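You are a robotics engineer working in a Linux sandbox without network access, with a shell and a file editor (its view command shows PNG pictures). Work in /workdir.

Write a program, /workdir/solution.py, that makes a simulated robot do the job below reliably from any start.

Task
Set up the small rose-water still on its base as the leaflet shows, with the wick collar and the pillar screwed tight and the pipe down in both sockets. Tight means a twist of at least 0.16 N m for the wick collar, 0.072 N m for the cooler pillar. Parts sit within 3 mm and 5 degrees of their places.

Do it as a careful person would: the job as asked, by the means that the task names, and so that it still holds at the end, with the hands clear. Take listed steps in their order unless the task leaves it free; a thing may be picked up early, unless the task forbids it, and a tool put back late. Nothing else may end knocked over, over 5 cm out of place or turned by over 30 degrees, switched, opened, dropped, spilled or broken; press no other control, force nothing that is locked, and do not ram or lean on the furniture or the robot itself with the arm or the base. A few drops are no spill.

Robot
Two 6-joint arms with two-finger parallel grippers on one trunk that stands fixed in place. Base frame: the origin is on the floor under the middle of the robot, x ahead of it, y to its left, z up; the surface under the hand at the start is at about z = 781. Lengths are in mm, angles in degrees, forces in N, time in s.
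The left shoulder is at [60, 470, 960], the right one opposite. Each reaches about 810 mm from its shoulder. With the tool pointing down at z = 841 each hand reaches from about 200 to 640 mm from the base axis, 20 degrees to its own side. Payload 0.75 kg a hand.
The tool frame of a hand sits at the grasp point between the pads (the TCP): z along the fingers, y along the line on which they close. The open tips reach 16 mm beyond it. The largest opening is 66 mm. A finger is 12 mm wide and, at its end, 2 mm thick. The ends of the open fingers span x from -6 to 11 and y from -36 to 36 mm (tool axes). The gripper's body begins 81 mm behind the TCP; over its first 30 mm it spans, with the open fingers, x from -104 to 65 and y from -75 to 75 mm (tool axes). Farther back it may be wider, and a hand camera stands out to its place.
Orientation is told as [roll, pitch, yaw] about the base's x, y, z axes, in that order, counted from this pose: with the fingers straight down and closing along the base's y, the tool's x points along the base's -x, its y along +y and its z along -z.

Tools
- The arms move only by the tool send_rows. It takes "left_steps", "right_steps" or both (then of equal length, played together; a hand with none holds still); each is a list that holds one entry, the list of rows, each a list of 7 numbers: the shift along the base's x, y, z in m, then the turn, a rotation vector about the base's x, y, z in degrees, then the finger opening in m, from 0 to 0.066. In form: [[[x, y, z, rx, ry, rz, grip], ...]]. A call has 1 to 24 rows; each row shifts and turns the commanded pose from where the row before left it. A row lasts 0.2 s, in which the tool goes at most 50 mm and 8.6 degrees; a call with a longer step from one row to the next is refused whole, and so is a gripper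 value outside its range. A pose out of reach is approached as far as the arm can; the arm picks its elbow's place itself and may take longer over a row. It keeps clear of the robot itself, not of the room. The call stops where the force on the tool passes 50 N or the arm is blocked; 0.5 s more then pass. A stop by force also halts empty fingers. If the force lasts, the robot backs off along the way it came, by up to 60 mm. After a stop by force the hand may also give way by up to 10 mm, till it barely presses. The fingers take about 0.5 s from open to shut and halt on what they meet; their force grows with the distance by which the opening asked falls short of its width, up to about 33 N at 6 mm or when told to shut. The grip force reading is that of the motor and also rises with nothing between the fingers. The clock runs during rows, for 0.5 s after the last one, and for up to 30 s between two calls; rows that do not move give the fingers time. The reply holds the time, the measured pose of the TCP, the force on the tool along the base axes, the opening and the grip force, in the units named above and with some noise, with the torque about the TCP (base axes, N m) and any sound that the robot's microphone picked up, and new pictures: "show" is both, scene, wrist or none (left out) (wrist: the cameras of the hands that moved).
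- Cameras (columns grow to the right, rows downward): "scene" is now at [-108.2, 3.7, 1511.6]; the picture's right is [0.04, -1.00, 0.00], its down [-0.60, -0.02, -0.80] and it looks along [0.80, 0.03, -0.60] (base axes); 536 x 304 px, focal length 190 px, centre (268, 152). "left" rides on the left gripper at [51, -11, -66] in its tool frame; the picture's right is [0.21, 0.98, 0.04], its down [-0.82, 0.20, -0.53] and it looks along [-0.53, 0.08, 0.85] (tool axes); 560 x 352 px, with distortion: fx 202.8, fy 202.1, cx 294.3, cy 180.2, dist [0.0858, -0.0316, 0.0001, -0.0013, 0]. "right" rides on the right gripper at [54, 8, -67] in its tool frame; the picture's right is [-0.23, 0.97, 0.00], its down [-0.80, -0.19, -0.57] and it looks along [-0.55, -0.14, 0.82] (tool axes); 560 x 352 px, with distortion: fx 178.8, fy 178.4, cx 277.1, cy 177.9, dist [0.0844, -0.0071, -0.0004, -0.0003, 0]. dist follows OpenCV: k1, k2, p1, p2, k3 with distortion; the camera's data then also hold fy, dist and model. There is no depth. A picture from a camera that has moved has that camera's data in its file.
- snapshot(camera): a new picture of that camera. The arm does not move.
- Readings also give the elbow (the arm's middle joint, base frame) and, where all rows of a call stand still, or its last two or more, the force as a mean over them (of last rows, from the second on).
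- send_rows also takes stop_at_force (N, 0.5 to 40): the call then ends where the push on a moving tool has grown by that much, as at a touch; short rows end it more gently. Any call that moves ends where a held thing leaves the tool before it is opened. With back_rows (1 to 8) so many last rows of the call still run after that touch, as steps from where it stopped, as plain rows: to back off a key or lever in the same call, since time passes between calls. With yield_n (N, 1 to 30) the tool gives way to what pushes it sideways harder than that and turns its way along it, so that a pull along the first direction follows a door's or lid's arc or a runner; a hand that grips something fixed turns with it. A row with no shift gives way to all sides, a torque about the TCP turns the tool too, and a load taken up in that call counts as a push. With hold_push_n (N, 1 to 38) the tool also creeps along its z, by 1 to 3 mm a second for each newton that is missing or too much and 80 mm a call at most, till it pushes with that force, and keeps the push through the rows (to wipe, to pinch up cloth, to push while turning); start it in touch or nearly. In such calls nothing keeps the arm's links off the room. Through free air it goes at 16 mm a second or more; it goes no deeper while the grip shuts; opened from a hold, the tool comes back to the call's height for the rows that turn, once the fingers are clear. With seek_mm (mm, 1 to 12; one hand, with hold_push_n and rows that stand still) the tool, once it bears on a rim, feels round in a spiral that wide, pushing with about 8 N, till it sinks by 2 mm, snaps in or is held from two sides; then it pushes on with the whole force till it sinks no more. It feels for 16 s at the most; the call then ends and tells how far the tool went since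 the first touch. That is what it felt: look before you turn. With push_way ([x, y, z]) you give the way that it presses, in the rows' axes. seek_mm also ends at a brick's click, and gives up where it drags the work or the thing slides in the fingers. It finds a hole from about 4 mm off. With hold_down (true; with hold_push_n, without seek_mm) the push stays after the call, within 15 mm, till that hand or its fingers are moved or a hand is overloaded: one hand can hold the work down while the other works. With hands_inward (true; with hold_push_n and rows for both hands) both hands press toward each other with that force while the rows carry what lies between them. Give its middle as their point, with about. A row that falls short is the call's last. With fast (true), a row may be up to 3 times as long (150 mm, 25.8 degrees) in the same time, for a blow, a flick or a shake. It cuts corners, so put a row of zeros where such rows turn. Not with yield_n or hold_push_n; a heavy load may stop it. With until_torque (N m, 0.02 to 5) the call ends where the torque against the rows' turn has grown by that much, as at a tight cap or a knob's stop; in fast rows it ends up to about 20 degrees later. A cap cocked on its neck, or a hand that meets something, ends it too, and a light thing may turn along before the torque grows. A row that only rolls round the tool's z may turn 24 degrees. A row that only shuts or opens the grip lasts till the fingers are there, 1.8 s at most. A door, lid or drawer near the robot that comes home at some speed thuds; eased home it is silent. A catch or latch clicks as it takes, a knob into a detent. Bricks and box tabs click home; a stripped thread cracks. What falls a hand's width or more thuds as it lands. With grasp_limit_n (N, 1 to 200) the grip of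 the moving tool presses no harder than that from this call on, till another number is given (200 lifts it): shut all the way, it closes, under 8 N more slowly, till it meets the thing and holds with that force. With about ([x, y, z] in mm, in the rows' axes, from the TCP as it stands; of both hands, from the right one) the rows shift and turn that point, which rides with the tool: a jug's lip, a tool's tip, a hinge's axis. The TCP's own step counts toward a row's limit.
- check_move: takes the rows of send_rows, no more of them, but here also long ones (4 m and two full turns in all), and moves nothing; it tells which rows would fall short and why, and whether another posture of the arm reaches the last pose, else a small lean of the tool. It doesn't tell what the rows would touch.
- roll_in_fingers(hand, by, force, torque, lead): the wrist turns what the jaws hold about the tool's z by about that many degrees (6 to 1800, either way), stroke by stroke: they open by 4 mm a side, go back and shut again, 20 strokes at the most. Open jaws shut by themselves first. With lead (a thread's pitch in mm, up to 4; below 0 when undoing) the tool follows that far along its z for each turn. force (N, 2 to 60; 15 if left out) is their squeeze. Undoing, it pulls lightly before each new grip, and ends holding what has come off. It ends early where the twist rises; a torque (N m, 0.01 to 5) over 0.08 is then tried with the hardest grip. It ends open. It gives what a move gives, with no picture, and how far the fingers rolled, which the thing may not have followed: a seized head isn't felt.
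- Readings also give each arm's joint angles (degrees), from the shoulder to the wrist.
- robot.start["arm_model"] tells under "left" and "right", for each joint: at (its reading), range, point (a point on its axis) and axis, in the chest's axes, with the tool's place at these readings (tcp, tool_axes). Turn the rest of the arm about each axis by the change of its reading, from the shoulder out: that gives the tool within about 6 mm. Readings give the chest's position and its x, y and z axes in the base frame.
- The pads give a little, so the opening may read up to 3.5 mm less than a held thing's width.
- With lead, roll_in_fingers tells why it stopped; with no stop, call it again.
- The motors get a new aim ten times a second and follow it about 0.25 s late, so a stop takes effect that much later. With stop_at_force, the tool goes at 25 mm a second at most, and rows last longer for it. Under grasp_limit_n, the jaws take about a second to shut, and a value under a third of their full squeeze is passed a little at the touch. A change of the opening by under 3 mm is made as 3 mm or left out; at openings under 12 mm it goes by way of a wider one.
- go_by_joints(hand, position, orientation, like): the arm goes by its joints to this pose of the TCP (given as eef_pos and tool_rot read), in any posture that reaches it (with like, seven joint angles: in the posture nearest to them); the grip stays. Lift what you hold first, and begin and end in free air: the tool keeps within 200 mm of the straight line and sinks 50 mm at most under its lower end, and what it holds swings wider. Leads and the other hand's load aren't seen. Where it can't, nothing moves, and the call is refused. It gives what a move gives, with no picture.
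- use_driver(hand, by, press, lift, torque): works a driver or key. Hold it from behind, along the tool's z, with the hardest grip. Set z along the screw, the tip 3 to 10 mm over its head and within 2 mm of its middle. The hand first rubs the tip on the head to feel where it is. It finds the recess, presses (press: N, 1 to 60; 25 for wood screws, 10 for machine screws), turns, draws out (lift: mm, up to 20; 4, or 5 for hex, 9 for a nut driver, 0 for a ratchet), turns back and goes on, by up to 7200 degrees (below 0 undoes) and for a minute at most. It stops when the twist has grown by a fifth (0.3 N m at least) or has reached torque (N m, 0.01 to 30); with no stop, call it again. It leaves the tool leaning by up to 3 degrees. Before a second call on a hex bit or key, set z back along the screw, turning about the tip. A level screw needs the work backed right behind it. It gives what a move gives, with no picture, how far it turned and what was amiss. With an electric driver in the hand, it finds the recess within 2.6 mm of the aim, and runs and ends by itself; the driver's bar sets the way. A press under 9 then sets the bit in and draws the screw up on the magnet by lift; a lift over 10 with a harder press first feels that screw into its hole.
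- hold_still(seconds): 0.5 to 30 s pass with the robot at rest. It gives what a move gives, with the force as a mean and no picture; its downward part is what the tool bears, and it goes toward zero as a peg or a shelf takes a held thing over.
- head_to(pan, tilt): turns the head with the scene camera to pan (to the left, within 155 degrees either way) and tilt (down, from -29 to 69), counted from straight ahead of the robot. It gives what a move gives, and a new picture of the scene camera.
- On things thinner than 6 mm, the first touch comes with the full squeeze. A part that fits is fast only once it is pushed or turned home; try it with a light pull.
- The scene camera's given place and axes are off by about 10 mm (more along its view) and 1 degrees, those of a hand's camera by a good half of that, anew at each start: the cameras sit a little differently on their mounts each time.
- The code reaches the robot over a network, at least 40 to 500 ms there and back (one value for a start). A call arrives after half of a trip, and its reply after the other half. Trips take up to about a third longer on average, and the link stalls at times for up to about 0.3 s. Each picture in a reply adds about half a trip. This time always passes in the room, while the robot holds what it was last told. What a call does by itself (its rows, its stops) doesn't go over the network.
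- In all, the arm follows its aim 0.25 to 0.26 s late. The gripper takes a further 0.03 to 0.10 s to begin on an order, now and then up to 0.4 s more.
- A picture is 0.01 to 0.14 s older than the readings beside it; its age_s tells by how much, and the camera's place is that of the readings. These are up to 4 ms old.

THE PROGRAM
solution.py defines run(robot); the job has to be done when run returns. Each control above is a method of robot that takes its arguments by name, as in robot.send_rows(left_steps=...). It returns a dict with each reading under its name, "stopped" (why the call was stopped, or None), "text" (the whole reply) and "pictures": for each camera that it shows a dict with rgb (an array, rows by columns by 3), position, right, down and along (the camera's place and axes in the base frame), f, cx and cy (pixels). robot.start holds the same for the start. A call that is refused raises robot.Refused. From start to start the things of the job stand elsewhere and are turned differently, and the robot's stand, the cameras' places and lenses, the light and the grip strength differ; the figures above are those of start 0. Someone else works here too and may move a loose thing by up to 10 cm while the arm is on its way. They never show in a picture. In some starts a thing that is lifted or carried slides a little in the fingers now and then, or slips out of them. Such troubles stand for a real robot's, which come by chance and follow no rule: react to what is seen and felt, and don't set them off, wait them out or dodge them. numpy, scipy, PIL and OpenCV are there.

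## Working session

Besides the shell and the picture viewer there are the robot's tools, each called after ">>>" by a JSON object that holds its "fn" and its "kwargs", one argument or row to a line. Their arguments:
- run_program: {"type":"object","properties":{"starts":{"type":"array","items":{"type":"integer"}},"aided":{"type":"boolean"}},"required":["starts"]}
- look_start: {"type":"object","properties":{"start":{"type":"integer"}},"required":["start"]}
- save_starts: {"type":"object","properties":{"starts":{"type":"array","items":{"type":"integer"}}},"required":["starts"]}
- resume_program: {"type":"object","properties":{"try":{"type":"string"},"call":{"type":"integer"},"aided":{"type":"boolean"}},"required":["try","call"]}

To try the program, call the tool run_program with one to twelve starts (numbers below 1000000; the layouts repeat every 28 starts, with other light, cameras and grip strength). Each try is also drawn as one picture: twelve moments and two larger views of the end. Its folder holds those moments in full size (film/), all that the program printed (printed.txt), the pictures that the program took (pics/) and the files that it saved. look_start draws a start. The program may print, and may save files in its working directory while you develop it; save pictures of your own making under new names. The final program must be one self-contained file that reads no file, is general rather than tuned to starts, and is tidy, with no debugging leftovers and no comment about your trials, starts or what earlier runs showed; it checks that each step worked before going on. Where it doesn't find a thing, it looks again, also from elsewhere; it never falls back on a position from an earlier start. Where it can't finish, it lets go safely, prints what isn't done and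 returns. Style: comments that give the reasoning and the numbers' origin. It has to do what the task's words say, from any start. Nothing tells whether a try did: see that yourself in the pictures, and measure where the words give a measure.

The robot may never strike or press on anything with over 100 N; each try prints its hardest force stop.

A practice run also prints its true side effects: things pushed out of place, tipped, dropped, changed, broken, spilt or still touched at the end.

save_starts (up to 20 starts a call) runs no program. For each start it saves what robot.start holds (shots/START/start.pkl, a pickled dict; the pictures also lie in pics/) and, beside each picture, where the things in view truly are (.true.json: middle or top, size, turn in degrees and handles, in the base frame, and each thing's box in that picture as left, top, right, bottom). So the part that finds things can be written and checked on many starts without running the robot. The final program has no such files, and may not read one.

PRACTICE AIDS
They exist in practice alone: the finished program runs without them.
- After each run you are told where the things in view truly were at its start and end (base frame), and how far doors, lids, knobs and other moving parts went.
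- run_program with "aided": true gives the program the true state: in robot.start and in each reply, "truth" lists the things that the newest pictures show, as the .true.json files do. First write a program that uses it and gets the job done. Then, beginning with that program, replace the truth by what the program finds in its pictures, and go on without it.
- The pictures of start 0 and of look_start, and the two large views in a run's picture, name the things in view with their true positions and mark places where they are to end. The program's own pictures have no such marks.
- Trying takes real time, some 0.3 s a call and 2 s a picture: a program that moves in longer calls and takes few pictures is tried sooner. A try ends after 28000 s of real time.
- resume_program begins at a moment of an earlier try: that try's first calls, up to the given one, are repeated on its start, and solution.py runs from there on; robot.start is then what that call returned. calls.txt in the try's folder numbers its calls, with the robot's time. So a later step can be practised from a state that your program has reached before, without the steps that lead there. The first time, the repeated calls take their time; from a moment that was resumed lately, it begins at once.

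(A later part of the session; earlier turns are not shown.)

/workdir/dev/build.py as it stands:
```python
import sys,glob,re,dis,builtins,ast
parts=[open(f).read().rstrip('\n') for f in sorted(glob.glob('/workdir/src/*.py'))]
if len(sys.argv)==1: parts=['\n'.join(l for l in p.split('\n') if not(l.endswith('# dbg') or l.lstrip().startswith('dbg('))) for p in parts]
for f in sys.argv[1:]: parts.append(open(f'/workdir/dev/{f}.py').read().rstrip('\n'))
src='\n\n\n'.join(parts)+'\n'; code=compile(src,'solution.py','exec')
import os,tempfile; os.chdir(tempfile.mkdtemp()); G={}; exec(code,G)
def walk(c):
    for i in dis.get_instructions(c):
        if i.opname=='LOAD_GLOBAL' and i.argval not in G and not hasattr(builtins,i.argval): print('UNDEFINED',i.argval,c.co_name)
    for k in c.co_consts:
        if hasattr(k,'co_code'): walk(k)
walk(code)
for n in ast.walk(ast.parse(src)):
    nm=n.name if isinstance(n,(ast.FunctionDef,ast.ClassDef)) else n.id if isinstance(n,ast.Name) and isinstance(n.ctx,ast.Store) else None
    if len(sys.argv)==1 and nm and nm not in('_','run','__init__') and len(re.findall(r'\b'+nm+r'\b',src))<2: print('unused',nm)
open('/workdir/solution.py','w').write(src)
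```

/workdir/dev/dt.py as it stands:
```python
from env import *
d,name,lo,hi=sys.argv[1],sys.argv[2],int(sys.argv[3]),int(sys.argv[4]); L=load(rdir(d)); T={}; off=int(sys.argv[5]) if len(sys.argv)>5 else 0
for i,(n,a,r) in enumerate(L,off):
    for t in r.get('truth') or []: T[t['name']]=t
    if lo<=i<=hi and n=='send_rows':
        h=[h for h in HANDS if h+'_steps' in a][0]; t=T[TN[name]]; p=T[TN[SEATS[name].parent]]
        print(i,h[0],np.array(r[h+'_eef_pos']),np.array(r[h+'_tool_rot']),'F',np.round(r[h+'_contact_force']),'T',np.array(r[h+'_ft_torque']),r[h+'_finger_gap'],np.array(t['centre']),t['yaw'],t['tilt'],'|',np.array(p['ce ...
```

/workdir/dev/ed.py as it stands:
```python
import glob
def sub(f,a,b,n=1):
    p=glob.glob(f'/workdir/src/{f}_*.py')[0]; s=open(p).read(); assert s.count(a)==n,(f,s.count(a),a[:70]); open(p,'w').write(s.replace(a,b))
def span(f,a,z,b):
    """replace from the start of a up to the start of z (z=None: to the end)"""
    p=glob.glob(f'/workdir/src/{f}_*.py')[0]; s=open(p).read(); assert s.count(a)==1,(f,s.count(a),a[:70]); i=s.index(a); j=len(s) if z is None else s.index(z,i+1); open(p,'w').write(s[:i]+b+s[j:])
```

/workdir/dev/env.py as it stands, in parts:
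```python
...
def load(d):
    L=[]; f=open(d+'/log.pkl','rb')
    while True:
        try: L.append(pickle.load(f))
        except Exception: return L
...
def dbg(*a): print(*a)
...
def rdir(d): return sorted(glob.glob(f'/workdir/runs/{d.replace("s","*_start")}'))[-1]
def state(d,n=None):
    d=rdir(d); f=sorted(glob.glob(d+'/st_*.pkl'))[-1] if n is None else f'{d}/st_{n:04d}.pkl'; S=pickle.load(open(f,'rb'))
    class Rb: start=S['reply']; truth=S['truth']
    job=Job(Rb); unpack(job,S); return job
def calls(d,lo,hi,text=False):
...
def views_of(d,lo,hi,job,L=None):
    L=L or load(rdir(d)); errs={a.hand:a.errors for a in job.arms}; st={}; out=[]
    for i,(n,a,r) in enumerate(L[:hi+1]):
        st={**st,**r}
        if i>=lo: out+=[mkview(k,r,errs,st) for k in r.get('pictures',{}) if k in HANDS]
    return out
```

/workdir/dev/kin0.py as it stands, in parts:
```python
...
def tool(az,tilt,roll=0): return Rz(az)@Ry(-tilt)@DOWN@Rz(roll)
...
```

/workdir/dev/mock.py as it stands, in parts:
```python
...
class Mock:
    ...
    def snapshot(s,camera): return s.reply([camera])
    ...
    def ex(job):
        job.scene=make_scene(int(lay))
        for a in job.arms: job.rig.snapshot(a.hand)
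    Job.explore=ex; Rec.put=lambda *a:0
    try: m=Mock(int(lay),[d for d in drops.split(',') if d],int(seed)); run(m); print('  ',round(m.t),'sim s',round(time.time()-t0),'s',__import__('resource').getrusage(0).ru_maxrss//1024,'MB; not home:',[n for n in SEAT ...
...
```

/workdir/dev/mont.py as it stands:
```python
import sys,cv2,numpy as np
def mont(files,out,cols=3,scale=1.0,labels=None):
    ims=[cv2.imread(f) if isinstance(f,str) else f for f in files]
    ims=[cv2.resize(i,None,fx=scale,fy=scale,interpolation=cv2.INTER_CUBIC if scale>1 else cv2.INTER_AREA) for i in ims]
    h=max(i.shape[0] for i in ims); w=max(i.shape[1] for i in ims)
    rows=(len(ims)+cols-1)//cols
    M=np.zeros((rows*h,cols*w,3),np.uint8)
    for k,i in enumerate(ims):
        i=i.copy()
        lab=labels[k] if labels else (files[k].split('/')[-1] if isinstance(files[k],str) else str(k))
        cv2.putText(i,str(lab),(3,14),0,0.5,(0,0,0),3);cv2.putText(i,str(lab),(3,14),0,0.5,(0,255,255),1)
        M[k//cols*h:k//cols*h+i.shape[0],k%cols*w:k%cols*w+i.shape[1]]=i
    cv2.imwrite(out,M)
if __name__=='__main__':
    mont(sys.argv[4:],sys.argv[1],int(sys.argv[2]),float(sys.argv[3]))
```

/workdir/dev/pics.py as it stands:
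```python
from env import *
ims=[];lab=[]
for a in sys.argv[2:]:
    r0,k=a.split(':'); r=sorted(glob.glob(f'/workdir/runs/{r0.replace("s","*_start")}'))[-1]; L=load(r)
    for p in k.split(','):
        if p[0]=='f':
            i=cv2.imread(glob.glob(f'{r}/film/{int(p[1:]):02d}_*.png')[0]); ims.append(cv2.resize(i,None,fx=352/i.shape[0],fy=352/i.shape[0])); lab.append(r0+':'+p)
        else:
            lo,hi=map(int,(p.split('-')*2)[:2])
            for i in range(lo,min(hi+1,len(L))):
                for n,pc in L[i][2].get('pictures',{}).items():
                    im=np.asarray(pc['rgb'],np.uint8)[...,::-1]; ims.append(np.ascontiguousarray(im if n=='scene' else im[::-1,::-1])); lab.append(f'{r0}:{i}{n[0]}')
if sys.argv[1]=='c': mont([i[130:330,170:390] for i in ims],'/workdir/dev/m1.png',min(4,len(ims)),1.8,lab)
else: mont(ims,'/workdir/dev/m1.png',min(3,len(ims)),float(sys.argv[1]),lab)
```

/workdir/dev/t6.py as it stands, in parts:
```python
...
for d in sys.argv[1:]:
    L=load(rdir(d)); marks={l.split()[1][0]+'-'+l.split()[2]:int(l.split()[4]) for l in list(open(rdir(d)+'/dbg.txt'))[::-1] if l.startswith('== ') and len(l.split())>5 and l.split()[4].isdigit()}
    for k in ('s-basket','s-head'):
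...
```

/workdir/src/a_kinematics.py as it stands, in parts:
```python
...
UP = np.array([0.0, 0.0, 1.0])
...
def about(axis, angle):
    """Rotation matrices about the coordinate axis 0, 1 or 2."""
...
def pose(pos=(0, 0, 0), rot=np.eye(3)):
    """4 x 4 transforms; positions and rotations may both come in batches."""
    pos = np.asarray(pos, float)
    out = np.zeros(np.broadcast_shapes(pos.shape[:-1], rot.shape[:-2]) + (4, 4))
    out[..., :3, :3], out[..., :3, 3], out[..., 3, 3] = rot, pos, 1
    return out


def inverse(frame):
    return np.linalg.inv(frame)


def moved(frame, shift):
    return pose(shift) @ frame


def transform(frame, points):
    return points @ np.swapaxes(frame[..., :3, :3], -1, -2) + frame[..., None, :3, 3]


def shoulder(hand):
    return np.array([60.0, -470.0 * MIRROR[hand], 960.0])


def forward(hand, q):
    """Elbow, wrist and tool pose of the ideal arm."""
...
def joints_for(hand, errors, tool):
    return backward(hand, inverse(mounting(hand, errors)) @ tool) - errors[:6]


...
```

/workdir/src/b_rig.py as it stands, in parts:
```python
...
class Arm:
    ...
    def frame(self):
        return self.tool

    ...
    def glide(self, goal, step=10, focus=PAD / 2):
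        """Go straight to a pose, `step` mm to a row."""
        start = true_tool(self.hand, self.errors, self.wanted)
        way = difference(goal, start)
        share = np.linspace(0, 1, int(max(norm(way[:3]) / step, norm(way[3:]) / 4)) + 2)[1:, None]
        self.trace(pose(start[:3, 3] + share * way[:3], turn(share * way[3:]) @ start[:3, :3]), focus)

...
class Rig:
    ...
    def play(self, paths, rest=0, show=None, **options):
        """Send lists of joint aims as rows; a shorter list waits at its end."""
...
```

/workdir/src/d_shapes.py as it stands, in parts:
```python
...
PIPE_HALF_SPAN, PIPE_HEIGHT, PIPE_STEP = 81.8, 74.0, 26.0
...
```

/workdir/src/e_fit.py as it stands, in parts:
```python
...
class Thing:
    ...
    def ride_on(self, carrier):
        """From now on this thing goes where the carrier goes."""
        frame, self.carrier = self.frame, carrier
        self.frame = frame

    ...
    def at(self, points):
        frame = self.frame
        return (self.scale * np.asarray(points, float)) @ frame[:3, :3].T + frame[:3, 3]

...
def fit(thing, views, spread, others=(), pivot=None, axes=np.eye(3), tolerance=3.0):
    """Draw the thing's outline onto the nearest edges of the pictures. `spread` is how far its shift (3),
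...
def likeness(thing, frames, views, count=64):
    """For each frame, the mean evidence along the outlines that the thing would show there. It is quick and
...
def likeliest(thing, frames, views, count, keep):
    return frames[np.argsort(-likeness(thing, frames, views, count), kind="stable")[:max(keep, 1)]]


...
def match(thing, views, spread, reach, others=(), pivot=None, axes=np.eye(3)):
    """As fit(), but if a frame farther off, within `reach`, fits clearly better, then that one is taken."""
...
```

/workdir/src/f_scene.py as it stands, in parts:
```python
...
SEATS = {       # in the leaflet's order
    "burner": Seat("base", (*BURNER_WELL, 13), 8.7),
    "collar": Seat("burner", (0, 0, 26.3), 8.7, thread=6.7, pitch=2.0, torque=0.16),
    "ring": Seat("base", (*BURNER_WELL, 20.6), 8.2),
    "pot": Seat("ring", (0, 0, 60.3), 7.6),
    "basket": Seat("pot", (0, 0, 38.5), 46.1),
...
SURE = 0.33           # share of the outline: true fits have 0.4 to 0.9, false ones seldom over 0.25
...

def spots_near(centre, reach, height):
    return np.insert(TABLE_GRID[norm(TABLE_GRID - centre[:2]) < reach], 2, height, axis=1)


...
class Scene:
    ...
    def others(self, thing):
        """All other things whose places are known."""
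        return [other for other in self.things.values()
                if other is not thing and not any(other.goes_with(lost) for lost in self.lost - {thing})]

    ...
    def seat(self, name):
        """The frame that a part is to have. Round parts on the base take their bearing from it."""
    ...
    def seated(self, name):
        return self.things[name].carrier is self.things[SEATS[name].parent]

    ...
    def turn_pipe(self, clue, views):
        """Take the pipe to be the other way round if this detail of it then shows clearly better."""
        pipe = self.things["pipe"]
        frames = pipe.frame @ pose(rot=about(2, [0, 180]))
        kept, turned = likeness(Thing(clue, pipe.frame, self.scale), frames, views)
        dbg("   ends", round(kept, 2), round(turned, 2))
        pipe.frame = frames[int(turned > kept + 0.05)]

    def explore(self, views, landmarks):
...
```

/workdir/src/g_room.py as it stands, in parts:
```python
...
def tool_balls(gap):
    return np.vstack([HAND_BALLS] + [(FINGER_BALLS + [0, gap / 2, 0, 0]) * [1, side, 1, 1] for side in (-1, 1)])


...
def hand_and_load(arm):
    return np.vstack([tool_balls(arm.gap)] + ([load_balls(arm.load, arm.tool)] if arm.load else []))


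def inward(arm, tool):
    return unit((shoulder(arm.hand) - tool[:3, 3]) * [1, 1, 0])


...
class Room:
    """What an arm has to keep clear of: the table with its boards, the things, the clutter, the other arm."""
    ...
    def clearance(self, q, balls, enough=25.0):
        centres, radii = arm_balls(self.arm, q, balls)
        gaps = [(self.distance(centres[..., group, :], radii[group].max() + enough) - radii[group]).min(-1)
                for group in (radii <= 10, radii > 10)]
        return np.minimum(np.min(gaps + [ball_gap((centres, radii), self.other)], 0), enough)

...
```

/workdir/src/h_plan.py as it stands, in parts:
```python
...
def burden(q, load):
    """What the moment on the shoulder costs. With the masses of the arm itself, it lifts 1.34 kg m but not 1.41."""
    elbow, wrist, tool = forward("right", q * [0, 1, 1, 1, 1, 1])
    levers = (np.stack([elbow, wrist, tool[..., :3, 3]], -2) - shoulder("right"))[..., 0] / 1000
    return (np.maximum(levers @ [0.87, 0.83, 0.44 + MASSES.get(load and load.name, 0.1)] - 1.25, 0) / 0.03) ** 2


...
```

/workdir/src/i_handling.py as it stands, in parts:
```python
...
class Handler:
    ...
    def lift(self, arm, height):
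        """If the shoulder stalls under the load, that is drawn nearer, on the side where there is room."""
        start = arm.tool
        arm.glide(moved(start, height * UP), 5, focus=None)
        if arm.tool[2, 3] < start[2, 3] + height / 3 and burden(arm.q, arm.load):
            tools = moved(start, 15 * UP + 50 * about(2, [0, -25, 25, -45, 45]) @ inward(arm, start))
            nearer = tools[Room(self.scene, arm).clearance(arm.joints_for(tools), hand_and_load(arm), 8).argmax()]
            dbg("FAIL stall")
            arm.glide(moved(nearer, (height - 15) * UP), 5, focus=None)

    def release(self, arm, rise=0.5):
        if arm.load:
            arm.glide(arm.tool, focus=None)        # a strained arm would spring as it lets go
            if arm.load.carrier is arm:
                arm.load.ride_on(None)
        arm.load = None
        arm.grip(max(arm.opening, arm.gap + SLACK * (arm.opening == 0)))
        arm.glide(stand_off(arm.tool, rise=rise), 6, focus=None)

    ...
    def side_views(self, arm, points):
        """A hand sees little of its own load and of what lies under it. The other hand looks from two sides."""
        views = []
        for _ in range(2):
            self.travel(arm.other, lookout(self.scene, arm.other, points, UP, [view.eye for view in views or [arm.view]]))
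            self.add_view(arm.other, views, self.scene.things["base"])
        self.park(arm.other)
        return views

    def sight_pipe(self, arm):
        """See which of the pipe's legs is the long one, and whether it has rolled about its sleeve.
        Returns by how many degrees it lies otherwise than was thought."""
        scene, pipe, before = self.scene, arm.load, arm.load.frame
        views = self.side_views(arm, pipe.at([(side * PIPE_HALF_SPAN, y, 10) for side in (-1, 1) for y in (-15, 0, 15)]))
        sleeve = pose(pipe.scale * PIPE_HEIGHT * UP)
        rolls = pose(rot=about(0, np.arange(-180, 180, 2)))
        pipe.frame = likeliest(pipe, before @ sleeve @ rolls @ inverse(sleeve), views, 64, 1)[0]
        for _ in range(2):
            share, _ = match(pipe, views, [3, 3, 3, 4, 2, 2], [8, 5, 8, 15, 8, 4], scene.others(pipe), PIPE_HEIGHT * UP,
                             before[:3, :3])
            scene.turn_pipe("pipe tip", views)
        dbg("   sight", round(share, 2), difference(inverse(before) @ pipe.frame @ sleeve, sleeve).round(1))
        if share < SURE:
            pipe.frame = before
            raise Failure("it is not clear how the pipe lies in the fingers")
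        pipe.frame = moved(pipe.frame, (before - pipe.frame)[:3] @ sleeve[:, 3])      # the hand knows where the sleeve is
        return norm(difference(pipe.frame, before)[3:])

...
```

```bash
cd /workdir/dev; python3 - <<'E'
s=open('mock.py').read()
s=s.replace("""        for a in job.arms: job.rig.snapshot(a.hand)
""","""        if os.environ.get('FROM'):
            for sc in (job.scene,m.sc):
                for n in list(SEATS)[:list(SEATS).index(os.environ['FROM'])]: sc.things[n].frame=sc.seat(n); sc.things[n].ride_on(sc.things[SEATS[n].parent])
            job.tight={n for n in ('collar','pillar') if sc.seated(n)}; job.burner_tried=True
        if os.environ.get('FLIP'): p=job.scene.things['pipe']; p.frame=p.frame@pose(rot=about(2,180))
        for a in job.arms: job.rig.snapshot(a.hand)
""")
open('mock.py','w').write(s)
E
cat > t7.py <<'E'
from env import *
for d in sys.argv[1:]:
    L=load(rdir(d)); txt=open(rdir(d)+'/dbg.txt').read(); part=txt[txt.index('== seat pipe'):]; n=int(part.split()[4]); m=int(part[part.index(' spot '):].split('TRUE')[1].split()[0])
    job=state(d,n); sc=job.scene; views=views_of(d,m-12,m,job,L)[-2:]; base=sc.things['base']; p=sc.things['pipe']
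    for v in views:
        f=base.frame; match(base,[v],[2,2,1.5,.2,.2,1],[10,10,4,1,1,4],sc.others(base)); v.frame=f@inverse(base.frame)@v.frame; base.frame=f
    arm=job.arms[0]; arm.load=p; p.frame=moved(sc.seat('pipe'),30*UP); p.ride_on(arm); job.side_views=lambda *a: views
    o=[]; dbg=lambda *a:o.append(' '.join(map(str,a)).strip())
    try: r=job.sight_pipe(arm)
    except Failure as e: r=e
    print(d,*o,r)
E
python3 t7.py 041s16 041s21 041s11 041s17 041s5 041s14 041s20 041s6 041s12 041s15 | tr -s ' '; cd ..; python3 dev/build.py rec; (FROM=pipe FLIP=1 python3 dev/mock.py 16 5 &  FROM=pipe python3 dev/mock.py 21 20:pipe; wait); grep -h "ends\|sight\|^pipe" /tmp/mock_{16,5,21}.txt
```

```text
 ends 0.03 -0.08
 ends 0.04 -0.08
 sight 0.38 [ 1.6 -1.3 -0.7 -12.9 0.3 1.7]
041s16 13.019382905424086
 ends 0.0 0.0
 ends 0.0 0.0
 sight 0.16 [ 0.3 0.3 -0.7 143.7 -0.4 -0.7]
041s21 it is not clear how the pipe lies in the fingers
 ends 0.31 0.07
 ends 0.3 0.07
 sight 0.74 [-0.2 0.8 1.6 -0.6 0.2 0.9]
041s11 1.1188493673355846
 ends 0.26 -0.06
 ends 0.26 -0.06
 sight 0.61 [-0.7 1.2 -0.7 0.6 0.6 -0.2]
041s17 0.875819354139701
 ends 0.27 0.07
 ends 0.27 0.08
 sight 0.58 [-1. 2. -0.2 -0.6 -0.3 -0.4]
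041s5 0.7778684981601396
 ends 0.22 -0.02
 ends 0.22 -0.03
 sight 0.71 [-0.2 1.8 -1.2 -0.1 -0. -0.3]
041s14 0.3033215215584839
 ends 0.22 -0.04
 ends 0.23 -0.03
 sight 0.68 [-1.3 0. -2.4 -3.4 0.1 -0.5]
041s20 3.424899296836762
 ends -0.03 0.0
 ends -0.02 0.0
 sight 0.32 [ -0.4 -0.2 0.5 122.4 -1.9 -1.5]
041s6 it is not clear how the pipe lies in the fingers
 ends 0.15 0.08
 ends 0.16 0.06
 sight 0.54 [-1.5 1.5 0.3 -1.5 0.2 -0.4]
041s12 1.6011366840755896
 ends 0.28 -0.03
 ends 0.29 -0.03
 sight 0.58 [-1.2 1.5 5.7 -0.2 -0. -3. ]
041s15 3.008307446447959
## 21
The still is set up.
   271 sim s 31 s 375 MB; not home: []
## 16
The still is set up.
   201 sim s 44 s 370 MB; not home: []
## 5
The still is set up.
   219 sim s 33 s 370 MB; not home: []
## 20:pipe
   DROP pipe [615.  91. 812.] 87.0
Starting over with the pipe: the pipe has slipped out of the fingers.
Starting over with the pipe: no hand can bring the pipe to its place.
Starting over with the pipe: no hand can bring the pipe to its place.
Starting over with the pipe: no hand can bring the pipe to its place.
Starting over with the pipe: no hand can bring the pipe to its place.
Stopped: no hand can bring the pipe to its place. Not done: seat the pipe.
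   394 sim s 145 s 403 MB; not home: ['pipe']
pipe 8.2 [('left', 18, 61)]
   ends -0.02 0.49
   ends 0.49 -0.02
   sight 0.77 [  -0.   -0.   -0.    0.    0. -180.]
pipe 77.7 [('left', 17, 60), ('right', 18, 114), ('left', 18, 54)]
   ends 0.51 -0.02
   ends 0.51 -0.02
   sight 0.81 [-0.  -0.  -0.1  0.  -0.  -0.1]
pipe 42.6 [('right', 18, 36), ('left', 18, 90)]
   ends -0.03 0.5
   ends 0.5 -0.03
   sight 0.85 [  0.1  -0.1   0.    0.1   0.  179.9]
pipe 38.2 [('left', 18, 90), ('right', 18, 58)]
   ends 0.47 -0.06
   ends 0.47 -0.06
   sight 0.84 [-0.2  0.1  0.1  0.  -0.  -0. ]
pipe 36.9 [('left', 18, 75), ('right', 18, 46)]
   ends 0.03 0.0
   ends 0.06 0.0
   sight 0.53 [ -0.  -0.  -0. -71.  -0.  -0.]
pipe 35.9 [('right', 18, 109), ('left', 18, 56)]
   ends 0.3 0.06
   ends 0.3 0.06
   sight 0.83 [ 0.4  0.1  0.  70.8 -0.   0.1]
pipe 21.9 [('left', 18, 61), ('right', 18, 61)]
   ends 0.46 -0.01
   ends 0.46 -0.01
   sight 0.76 [-0.   0.  -0.1 -0.  -0.   0.1]
```

```bash
cd /workdir/dev; cat > e1.py <<'E'
from ed import *
sub('f','''

def spots_near(''','''

def merit(share, length):
    """How strongly a fit speaks for its frame, or against it. What is out of sight says nothing."""
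    return length * (share - SURE)


def spots_near(''')
sub('f','''        kept, turned = likeness(Thing(clue, pipe.frame, self.scale), frames, views)
        dbg("   ends", round(kept, 2), round(turned, 2))
        pipe.frame = frames[int(turned > kept + 0.05)]
''','''        kept, turned = (merit(*fit(Thing(clue, frame, self.scale), views, [1, 1, 0.5, 0, 0, 0, 0], self.others(pipe)))
                        for frame in frames)
        dbg("   ends", round(kept), round(turned))
        pipe.frame = frames[int(turned > kept + 10)]
''')
span('i','''        views = self.side_views(arm, pipe.at(''','''        dbg("   sight"''','''        sleeve = pose(pipe.scale * PIPE_HEIGHT * UP)
        rolled = before @ sleeve @ pose(rot=about(0, np.arange(0, 360, 2))) @ inverse(sleeve)
        tips = transform(rolled[[0, 0, 10, -10, 25, -25, 45, -45]], pipe.scale * SEATS["pipe"].tips * [1, 1, 0])
        views, trials = self.side_views(arm, tips.reshape(-1, 3)), []
        for frames in (rolled[:1], rolled, rolled @ pose(rot=about(2, 180))):
            pipe.frame = likeliest(pipe, frames, views, 64, 1)[0]
            share, length = match(pipe, views, [3, 3, 3, 4, 2, 2], [8, 5, 8, 15, 8, 4], scene.others(pipe),
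                                  PIPE_HEIGHT * UP, before[:3, :3])
            trials.append((merit(share, length) + 25 * (not trials), share, pipe.frame))
        dbg("   trials", [round(t[0]) for t in trials])
        _, share, pipe.frame = max(trials, key=lambda trial: trial[0])
        scene.turn_pipe("pipe tip", views)
''')
E
python3 e1.py; python3 t7.py 041s16 041s21 041s11 041s17 041s5 041s14 041s20 041s6 041s12 041s15 | tr -s ' ' | paste - - - -; cd ..; python3 dev/build.py rec; (FROM=pipe FLIP=1 python3 dev/mock.py 16 5 2 &  FROM=pipe python3 dev/mock.py 21 20 13 18; wait) | grep -v "^The"; grep -h "ends\|sight\|trials" /tmp/mock_{16,5,2,21,20,13,18}.txt | paste - - - | tr -s ' '
```

```text
 trials [113, 75, 138]	 ends 11 -30	 sight 0.61 [ -2.6 -2.6 -6.2 7.3 -5.2 179.2]	041s16 179.397144407157
 trials [-137, -78, -139]	 ends 0 0	 sight 0.16 [ 0.3 0.3 -0.6 143.9 -0.3 -0.5]	041s21 it is not clear how the pipe lies in the fingers
 trials [363, 340, 253]	 ends 52 -4	 sight 0.73 [-0.2 0.8 1.6 -0.5 0.2 0.9]	041s11 1.052418353773334
 trials [215, 190, 36]	 ends 17 -12	 sight 0.61 [-0.6 1.2 -0.7 0.6 0.6 -0.2]	041s17 0.8870430707823506
 trials [124, 126, 67]	 ends 38 -8	 sight 0.52 [-1.2 0.7 -0.4 1. -0.1 -1. ]	041s5 1.4183976460933931
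 trials [357, 344, 267]	 ends 26 -32	 sight 0.7 [-0.2 1.7 -1.2 -0.4 0. -0.2]	041s14 0.4390653655526099
 trials [249, 238, 158]	 ends 32 -22	 sight 0.65 [-1.1 0.3 -2.2 -3.1 0.4 -0.8]	041s20 3.219052206056588
 trials [173, -8, -8]	 ends 44 -23	 sight 0.57 [ 0.2 0.8 0.8 -1.9 0.4 -0.1]	041s6 1.9252520257716137
 trials [132, 158, 53]	 ends 26 -18	 sight 0.62 [ 6.6 -3.9 5.3 -0.7 -2.9 0.3]	041s12 2.969535470307208
 trials [215, 206, 33]	 ends 52 -32	 sight 0.62 [ 0.9 -2. 4.2 -1.3 -0.7 1.7]	041s15 2.237615865100242
## 21
   138 sim s 15 s 375 MB; not home: []
## 20
   106 sim s 15 s 375 MB; not home: []
## 16
   215 sim s 45 s 371 MB; not home: []
## 13
   119 sim s 18 s 375 MB; not home: []
## 18
   131 sim s 18 s 382 MB; not home: []
## 5
   203 sim s 24 s 371 MB; not home: []
## 2
   165 sim s 25 s 415 MB; not home: []
 trials [501, 476, 589]	 ends 52 -33	 sight 0.82 [ -0. -0.1 -0. 0. -0. 180. ]
 trials [476, 451, 332]	 ends 59 -41	 sight 0.81 [-0. 0.1 -0. -0.1 0. 0. ]
 trials [455, 430, 556]	 ends 57 -57	 sight 0.8 [ -0.1 -0. -0.1 0. -0. 180. ]
 trials [469, 435, 324]	 ends 52 -26	 sight 0.83 [-0.1 0.1 -0. -0.1 -0. 0. ]
 trials [402, 377, 491]	 ends 45 -30	 sight 0.89 [ 0. 0.1 0.1 -0.1 0.1 180. ]
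 trials [555, 530, 423]	 ends 43 -48	 sight 0.88 [ 0. 0. -0. -0.1 -0. -0.1]
 trials [587, 562, 254]	 ends 59 -70	 sight 0.81 [ 0. -0. -0. 0.2 0. 0. ]
 trials [622, 597, 475]	 ends 42 -48	 sight 0.86 [ 0. -0. 0. -0. 0.1 0.1]
 trials [412, 387, 265]	 ends 66 -26	 sight 0.82 [ 0.1 0. 0.1 -0. -0. 0. ]
 trials [414, 389, 269]	 ends 58 -55	 sight 0.83 [ 0.2 0.1 0. -0. 0. -0. ]
```

```bash
cd /workdir; awk '/^== seat pot/{f=1} /^== seat basket/{f=0} f{print}' runs/041_start16/dbg.txt | grep -v "review\|down\|above\|bearer\|check" | head -24 | cut -c1-130 | tr -s ' '; cd dev; python3 - <<'E' | tr -s ' ' | cut -c1-170
from env import *
calls('041s16',361,366); calls('041s16',391,399)
E
```

```text
== seat pot call 350 t 575.5
pot 4.5 [('right', 57, 40)]
 approach [ 0.1 0.7 -0.7 -0.1 0.2 0.1] [-10.3, -1.5, 0.9]
 grip 58.0 56.8 33.0
 inhand pot 0.75 761 [-0.3 0.2 0.3 -0.1 0.1 -0. ]
 inhand pot 0.79 770 [-0.3 0. 0.3 -0.3 -0.2 -0.2]
 TRUE 373 pot [125.6 -19.1 -53.2] yaw 141 tilt 1 base 547,23,-91
pot 18.7 [('left', 57, 55)]
 approach [ 1.4 -0.5 0.1 -0.3 -0.1 0. ] [-7.0, 10.5, 3.1]
 grip 56.4 56.8 33.2
FAIL stall
 inhand pot 0.71 339 [-0.7 -1.1 1.4 0.8 -1.8 -0.6]
 vantage [0. 0. 0.] 0.0 0.0
FAIL pot stopped in row 5 (left hand): the arm was blocked; the commanded pose is now the measured one 396
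== recover pot call 396 t 647.3
 inhand pot 0.72 340 [-0. -0.2 0.3 0.3 -0.1 0. ]
== seat pot call 424 t 694.9
pot 0.8 [('left', 56, 54)]
 vantage [-0. 0. 0.] 0.0 0.0
 inhand pot 0.7 338 [-0.9 0.2 0.6 0.1 -1.1 0.1]
 inhand pot 0.71 344 [-0.3 -0.1 -0. 0.1 -0.3 -0.1]
 TRUE 435 pot [-0.8 -1.3 7.8] yaw 160 tilt 2 base 547,23,-91
 verify pot 0.72 1638 [0.6 1. 0.5]
 TRUE 449 pot [ 0.2 -0.3 -0.2] yaw 160 tilt 0 base 547,23,-91
361 r 2 [0. 0. 0.] [0. 0. 0.] 0 gap 58.0 593.1 [ 526. -375. 892.] [ -0. 18. 110. 52. 38. -89.] F [-8. 1. 0.] 
362 r 9 [ 1. -0. 57.] [-0. -2. -0.] 0 gap 58.0 595.8 [ 526. -375. 923.] [ 0. 14. 107. 45. 42. -80.] F [ -1. 2. -12.] 
363 snapshot 
364 r 24 [ -7. 347. -10.] [1. 1. 0.] 0 gap 58.0 601.9 [521. -32. 927.] [ 42. 36. 70. 8. 37. -14.] F [-13. -13. -3.] 
365 r 1 [0. 0. 0.] [0. 0. 0.] 0 gap 58.0 602.7 [521. -32. 927.] [ 42. 36. 70. 8. 37. -14.] F [-13. -12. -4.] 
366 snapshot 
391 l 1 [ 2. -1. -2.] [-0. -0. -0.] 66 gap 66.0 638.8 [531. -22. 890.] [ 51. 45. 69. -54. 22. 69.] F [-7. 10. 3.] 
392 l 2 [0. 0. 0.] [0. 0. 0.] 0 gap 56.4 640.0 [532. -22. 891.] [ 51. 45. 69. -54. 22. 70.] F [-7. 10. 3.] 
393 l 9 [-0. -0. 67.] [-2. -1. -0.] 0 gap 56.4 642.6 [530. -20. 897.] [ 51. 44. 67. -45. 25. 60.] F [ 9. -13. -13.] 
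394 l 10 [-50. 17. -8.] [ 1. 0. -0.] 0 gap 56.4 645.2 [483. -4. 892.] [ 54. 37. 82. -59. 23. 77.] F [ 16. -22. -16.] 
395 snapshot 
396 l 10 [ 68. 112. 74.] [ 1. 2. 19.] 0 gap 56.4 647.3 [484. 0. 896.] [ 54. 37. 80. -51. 27. 67.] F [ 2. -4. -1.] stopped in row 5 (left hand): the arm was blocked; the c
397 l 9 [ 1. -2. 74.] [-3. -2. -0.] 0 gap 56.4 649.8 [483. -3. 933.] [ 54. 34. 77. -42. 30. 58.] F [ 2. -2. -12.] 
398 snapshot 
399 l 24 [209. 430. -31.] [ 2. 2. 44.] 0 gap 56.4 655.9 [690. 423. 942.] [ 10. 33. 78. -43. 29. 59.] F [ 0. -1. 1.] 
```

```bash
cd /workdir/dev; cat j2.py | head -30; python3 dt.py 041s16 pot 391 399 | tr -s ' ' | cut -c1-150
```

```text
from env import *
def track(d,h,lo,hi,show=True):
    L=load(rdir(d)); cmd=None; out=[]
    for i,(n,a,r) in enumerate(L[:hi+1]):
        if h+'_eef_pos' not in r: continue
        q=read_joints(h,r)
        if n=='go_by_joints' and a['hand']==h: cmd=forward(h,np.delete(a['like'],2))[2]
        if n=='send_rows' and h+'_steps' in a and cmd is not None:
            for s in a[h+'_steps'][0]: cmd=pose(cmd[:3,3]+np.array(s[:3])*1000,turn(s[3:6])@cmd[:3,:3])
            if r['stopped']: cmd=forward(h,q)[2]
        elif n=='send_rows': continue
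        if i>=lo and cmd is not None:
            J=jacobian(h,q); tau=(J[:3].T@np.array(r[h+'_contact_force'])/1000*57.3+J[3:].T@np.array(r[h+'_ft_torque']))
            e,w,t=forward(h,q); s=shoulder(h)
            out.append((i,q,q-backward(h,cmd),tau,norm((w-s)[:2]),norm((t[:3,3]-s)[:2])))
            if show: print(i,q.round(1),'err',(q-backward(h,cmd))[:5].round(1),'tau',tau[:5].round(1),round(out[-1][4]),round(out[-1][5]),(r['stopped'] or '')[:20])
    return out
if __name__=='__main__': track(sys.argv[1],sys.argv[2],int(sys.argv[3]),int(sys.argv[4]))
391 l [531.1 -21.5 890.5] [ -6. -54.2 -22.3] F [-7. 10. 3.] T [-0.03 0.08 0.01] 66.0 [527. -31. 850.] 50.0 0 | [548. 97. 842.] 0
392 l [531.9 -21.5 890.8] [ -6.1 -54.4 -22.1] F [-7. 10. 3.] T [ 0.07 -0.16 0. ] 56.4 [528. -31. 850.] 50.0 0 | [548. 97. 842.] 0
393 l [530.4 -19.9 897.1] [ -4.2 -51.9 -23.3] F [ 9. -13. -13.] T [0.18 0.02 0.16] 56.4 [526. -28. 856.] 50.0 2 | [548. 97. 842.] 0
394 l [483.3 -3.7 891.8] [ -3.8 -51.4 -23.5] F [ 16. -22. -16.] T [-0.05 0. 0.12] 56.4 [478. -12. 851.] 50.0 1 | [548. 97. 842.] 0
396 l [483.7 0.3 896. ] [ -0.9 -48.8 -25.4] F [ 2. -4. -1.] T [0.11 0.09 0.2 ] 56.4 [479. -6. 856.] 51.0 5 | [548. 97. 842.] 0
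397 l [483.3 -2.9 933.4] [ -1.1 -48.8 -26.2] F [ 2. -2. -12.] T [-0.18 -0.11 -0.19] 56.4 [479. -8. 893.] 50.0 5 | [548. 97. 842.] 0
399 l [690.2 422.7 941.5] [ -1.6 -49.6 18. ] F [ 0. -1. 1.] T [0.09 0.2 0.23] 56.4 [690. 415. 902.] 94.0 4 | [548. 97. 842.] 0
```

```bash
cd /workdir/dev; python3 j2.py 041s16 left 391 399 | tr -s ' '; python3 j2.py 041s16 right 361 365| tr -s ' '; python3 - <<'E'
from env import *
job=state('041s16',396); a=job.rig.arms['left']; sc=job.scene
for q in ([51,45,69,-54,22,69],[54,37,82,-59,23,77],[42,36,70,8,37,-14]):
    q=np.array(q,float); e,w,t=forward("right", q*[0,1,1,1,1,1]); lev=(np.stack([e,w,t[:3,3]])-shoulder('right'))[:,0]/1000; print(lev,lev@[.87,.83,1.04])
print(Room(sc,a).clearance(a.q,tool_balls(56)), sc.things['base'].frame[:3,3], sc.things['pot'].frame[:3,3])
E
python3 pics.py 0.7 041s16:393-398
```

```text
391 [ 51.3 44.9 69.5 -53.7 21.8 68.9] err [-0. 0.7 0.5 -0.1 -0. ] tau [-1.5 -1.2 1.7 0.2 1.4] 527 681 
392 [ 51.2 44.9 69.4 -54.4 21.8 69.7] err [-0.1 0.8 0.4 -0.8 -0. ] tau [-1.2 -1.4 1.5 -0.1 1.3] 527 681 
393 [ 51.3 44.5 67.4 -45.2 25.2 59.9] err [-0. 5.8 0.5 -0.5 0.2] tau [ 1.8 8.1 2. 0.4 -0.8] 531 679 
394 [ 54.4 37.3 81.9 -59.4 23.4 77.1] err [-0.3 6.6 -0.5 0.3 0.1] tau [ 1.4 8.4 -0.9 0.1 -2.3] 491 635 
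396 [ 54.3 37. 79.9 -50.7 26.8 67.3] err [-0. -0. 0. -0. 0.] tau [ 0.4 0.7 -0.4 0.1 -0.3] 496 633 stopped in row 5 (le
397 [ 54.3 34.1 77.3 -42.5 30. 57.7] err [ 0. 3.2 0.3 0.3 -0.5] tau [0.2 7. 4. 0.6 0.4] 497 635 
399 [ 10.4 32.8 78.5 -43.4 29.4 58.6] err [ 0.5 -1. 1.4 -0.9 -0.6] tau [ 0.2 -0.3 -0.3 0. 0.1] 492 632 
361 [ -0.2 17.4 109.6 51.9 38. -88.6] err [-0.2 0.2 0.7 -0.3 0.1] tau [ 1.1 0.4 2.6 -0.3 1.3] 386 476 
362 [ -0. 14.4 106.8 45.3 42.4 -80.5] err [-0.1 3.3 0.8 -0.4 0.1] tau [ 0.6 5.4 4.1 -0.8 0.3] 389 476 
364 [ 42. 36.2 69.7 7.8 36.7 -13.7] err [-0.2 0.7 1.1 -0.2 1. ] tau [-0.3 3. 6.1 -0.2 3.6] 514 636 
365 [ 42.1 36.2 69.7 7.7 36.7 -13.6] err [-0.1 0.7 1.1 -0.3 1. ] tau [ 0.3 3.5 6.3 -0.1 3.6] 514 636 
[0.25 0.53 0.68] 1.366688288382331
[0.23 0.49 0.63] 1.2628662014125638
[0.22 0.51 0.63] 1.2799935548974184
25.0 [546.95  25.22 785.35] [475.74  -0.28 812.64]
```

```bash
cd /workdir/dev; cat > e1.py <<'E'
from ed import *
span('i','''        if arm.tool[2, 3] < start[2, 3] + height / 3 and burden''','''    def release''','''        for _ in range(2):
            if arm.tool[2, 3] < start[2, 3] + height / 3 and burden(arm.q, arm.load):
                tools = moved(start, 15 * UP + 50 * about(2, [0, -25, 25, -45, 45]) @ inward(arm, start))
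                room = Room(self.scene, arm).clearance(arm.joints_for(tools), hand_and_load(arm), 8)
                dbg("FAIL stall")
                start = moved(tools[room.argmax()], -15 * UP)
                arm.glide(moved(start, height * UP), 4, focus=None)
                self.rig.play({arm: [arm.aim]}, rest=10)       # near its limit it rises by only a degree a second

''')
E
python3 e1.py; cd ..; python3 dev/build.py rec; (timeout 560 python3 dev/mock.py 19 22 23 & timeout 560 python3 dev/mock.py 25 26:head 8:basket; wait) | grep -v "^The"
```

```text
## 19
   1192 sim s 115 s 458 MB; not home: []
## 25
   1170 sim s 125 s 451 MB; not home: []
## 22
   1256 sim s 139 s 458 MB; not home: []
## 26:head
   DROP head [622. 171. 810.] 120.0
Starting over with the head: the head has slipped out of the fingers.
Starting over with the head: no hand can bring the head to its place.
Starting over with the head: no hand can bring the head to its place.
Starting over with the head: no hand can bring the head to its place.
Starting over with the head: no hand can bring the head to its place.
Stopped: no hand can bring the head to its place. Not done: seat the head, seat the pillar, tighten the pillar, seat the bottle, seat the funnel, seat the drum, seat the pipe.
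   984 sim s 204 s 455 MB; not home: ['head', 'pillar', 'bottle', 'funnel', 'drum', 'pipe']
## 23
   1238 sim s 132 s 477 MB; not home: []
## 8:basket
   DROP basket [599. 184. 810.] 123.0
Starting over with the basket: the basket has slipped out of the fingers.
   1324 sim s 121 s 471 MB; not home: []
```

```bash
cd /workdir; ls -d runs/0{32,33,34,39,40,41}_* | wc -l; grep -H "slipped\|left the tool\|heard to fall" runs/0{32,33,34,39,40,41}_*/printed.txt | cut -c6-120; ls dev/*.py | tr '\n' ' '
```

```text
37
034_start13/printed.txt:Starting over with the burner: the burner has slipped out of the fingers.
034_start13/printed.txt:Starting over with the collar: stopped in row 11 (left hand): the held thing left the tool;
034_start13/printed.txt:Starting over with the collar: stopped in row 15 (left hand): the held thing left the tool;
034_start18/printed.txt:Starting over with the burner: the burner has slipped out of the fingers.
034_start3/printed.txt:Starting over with the collar: stopped in row 23 (left hand): the held thing left the tool; 
034_start3/printed.txt:Starting over with the collar: stopped in row 19 (left hand): the held thing left the tool; 
039_start13/printed.txt:Starting over with the pot: the pot has slipped out of the fingers.
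039_start13/printed.txt:Starting over with the drum: the drum has slipped out of the fingers.
039_start18/printed.txt:Starting over with the pipe: the pipe has slipped out of the fingers.
039_start20/printed.txt:Starting over with the collar: something was heard to fall.
040_start14/printed.txt:Starting over with the collar: the burner has slipped out of the fingers.
040_start20/printed.txt:Starting over with the drum: something was heard to fall.
041_start14/printed.txt:Starting over with the pot: the pot has slipped out of the fingers.
041_start16/printed.txt:Starting over with the pipe: something was heard to fall.
041_start21/printed.txt:Starting over with the pipe: something was heard to fall.
dev/an6.py dev/bias.py dev/build.py dev/c1.py dev/cal2.py dev/calcheck.py dev/cam0.py dev/dbg3.py dev/design.py dev/det0.py dev/det1.py dev/dt.py dev/e1.py dev/ed.py dev/env.py dev/f1.py dev/f2.py dev/feas.py dev/feas2.py dev/feas3.py dev/feas4.py dev/feas5.py dev/fit2.py dev/fitkin.py dev/fitshape.py dev/j2.py dev/j2b.py dev/kin0.py dev/lag.py dev/mock.py dev/mont.py dev/pd.py dev/pics.py dev/plot.py dev/r1.py dev/rec.py dev/sfm0.py dev/sh3.py dev/stiff.py dev/summ.py dev/t1.py dev/t2.py dev/t3.py dev/t4.py dev/t5.py dev/t6.py dev/t7.py dev/tab.py dev/tr.py dev/tw.py dev/tw2.py dev/tw3.py dev/tw4.py dev/x1.py dev/x10.py dev/x11.py dev/x12.py dev/x2.py dev/x3.py dev/x4.py dev/x5.py dev/x6.py dev/x7.py dev/x8.py dev/x9.py dev/xl.py 
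```

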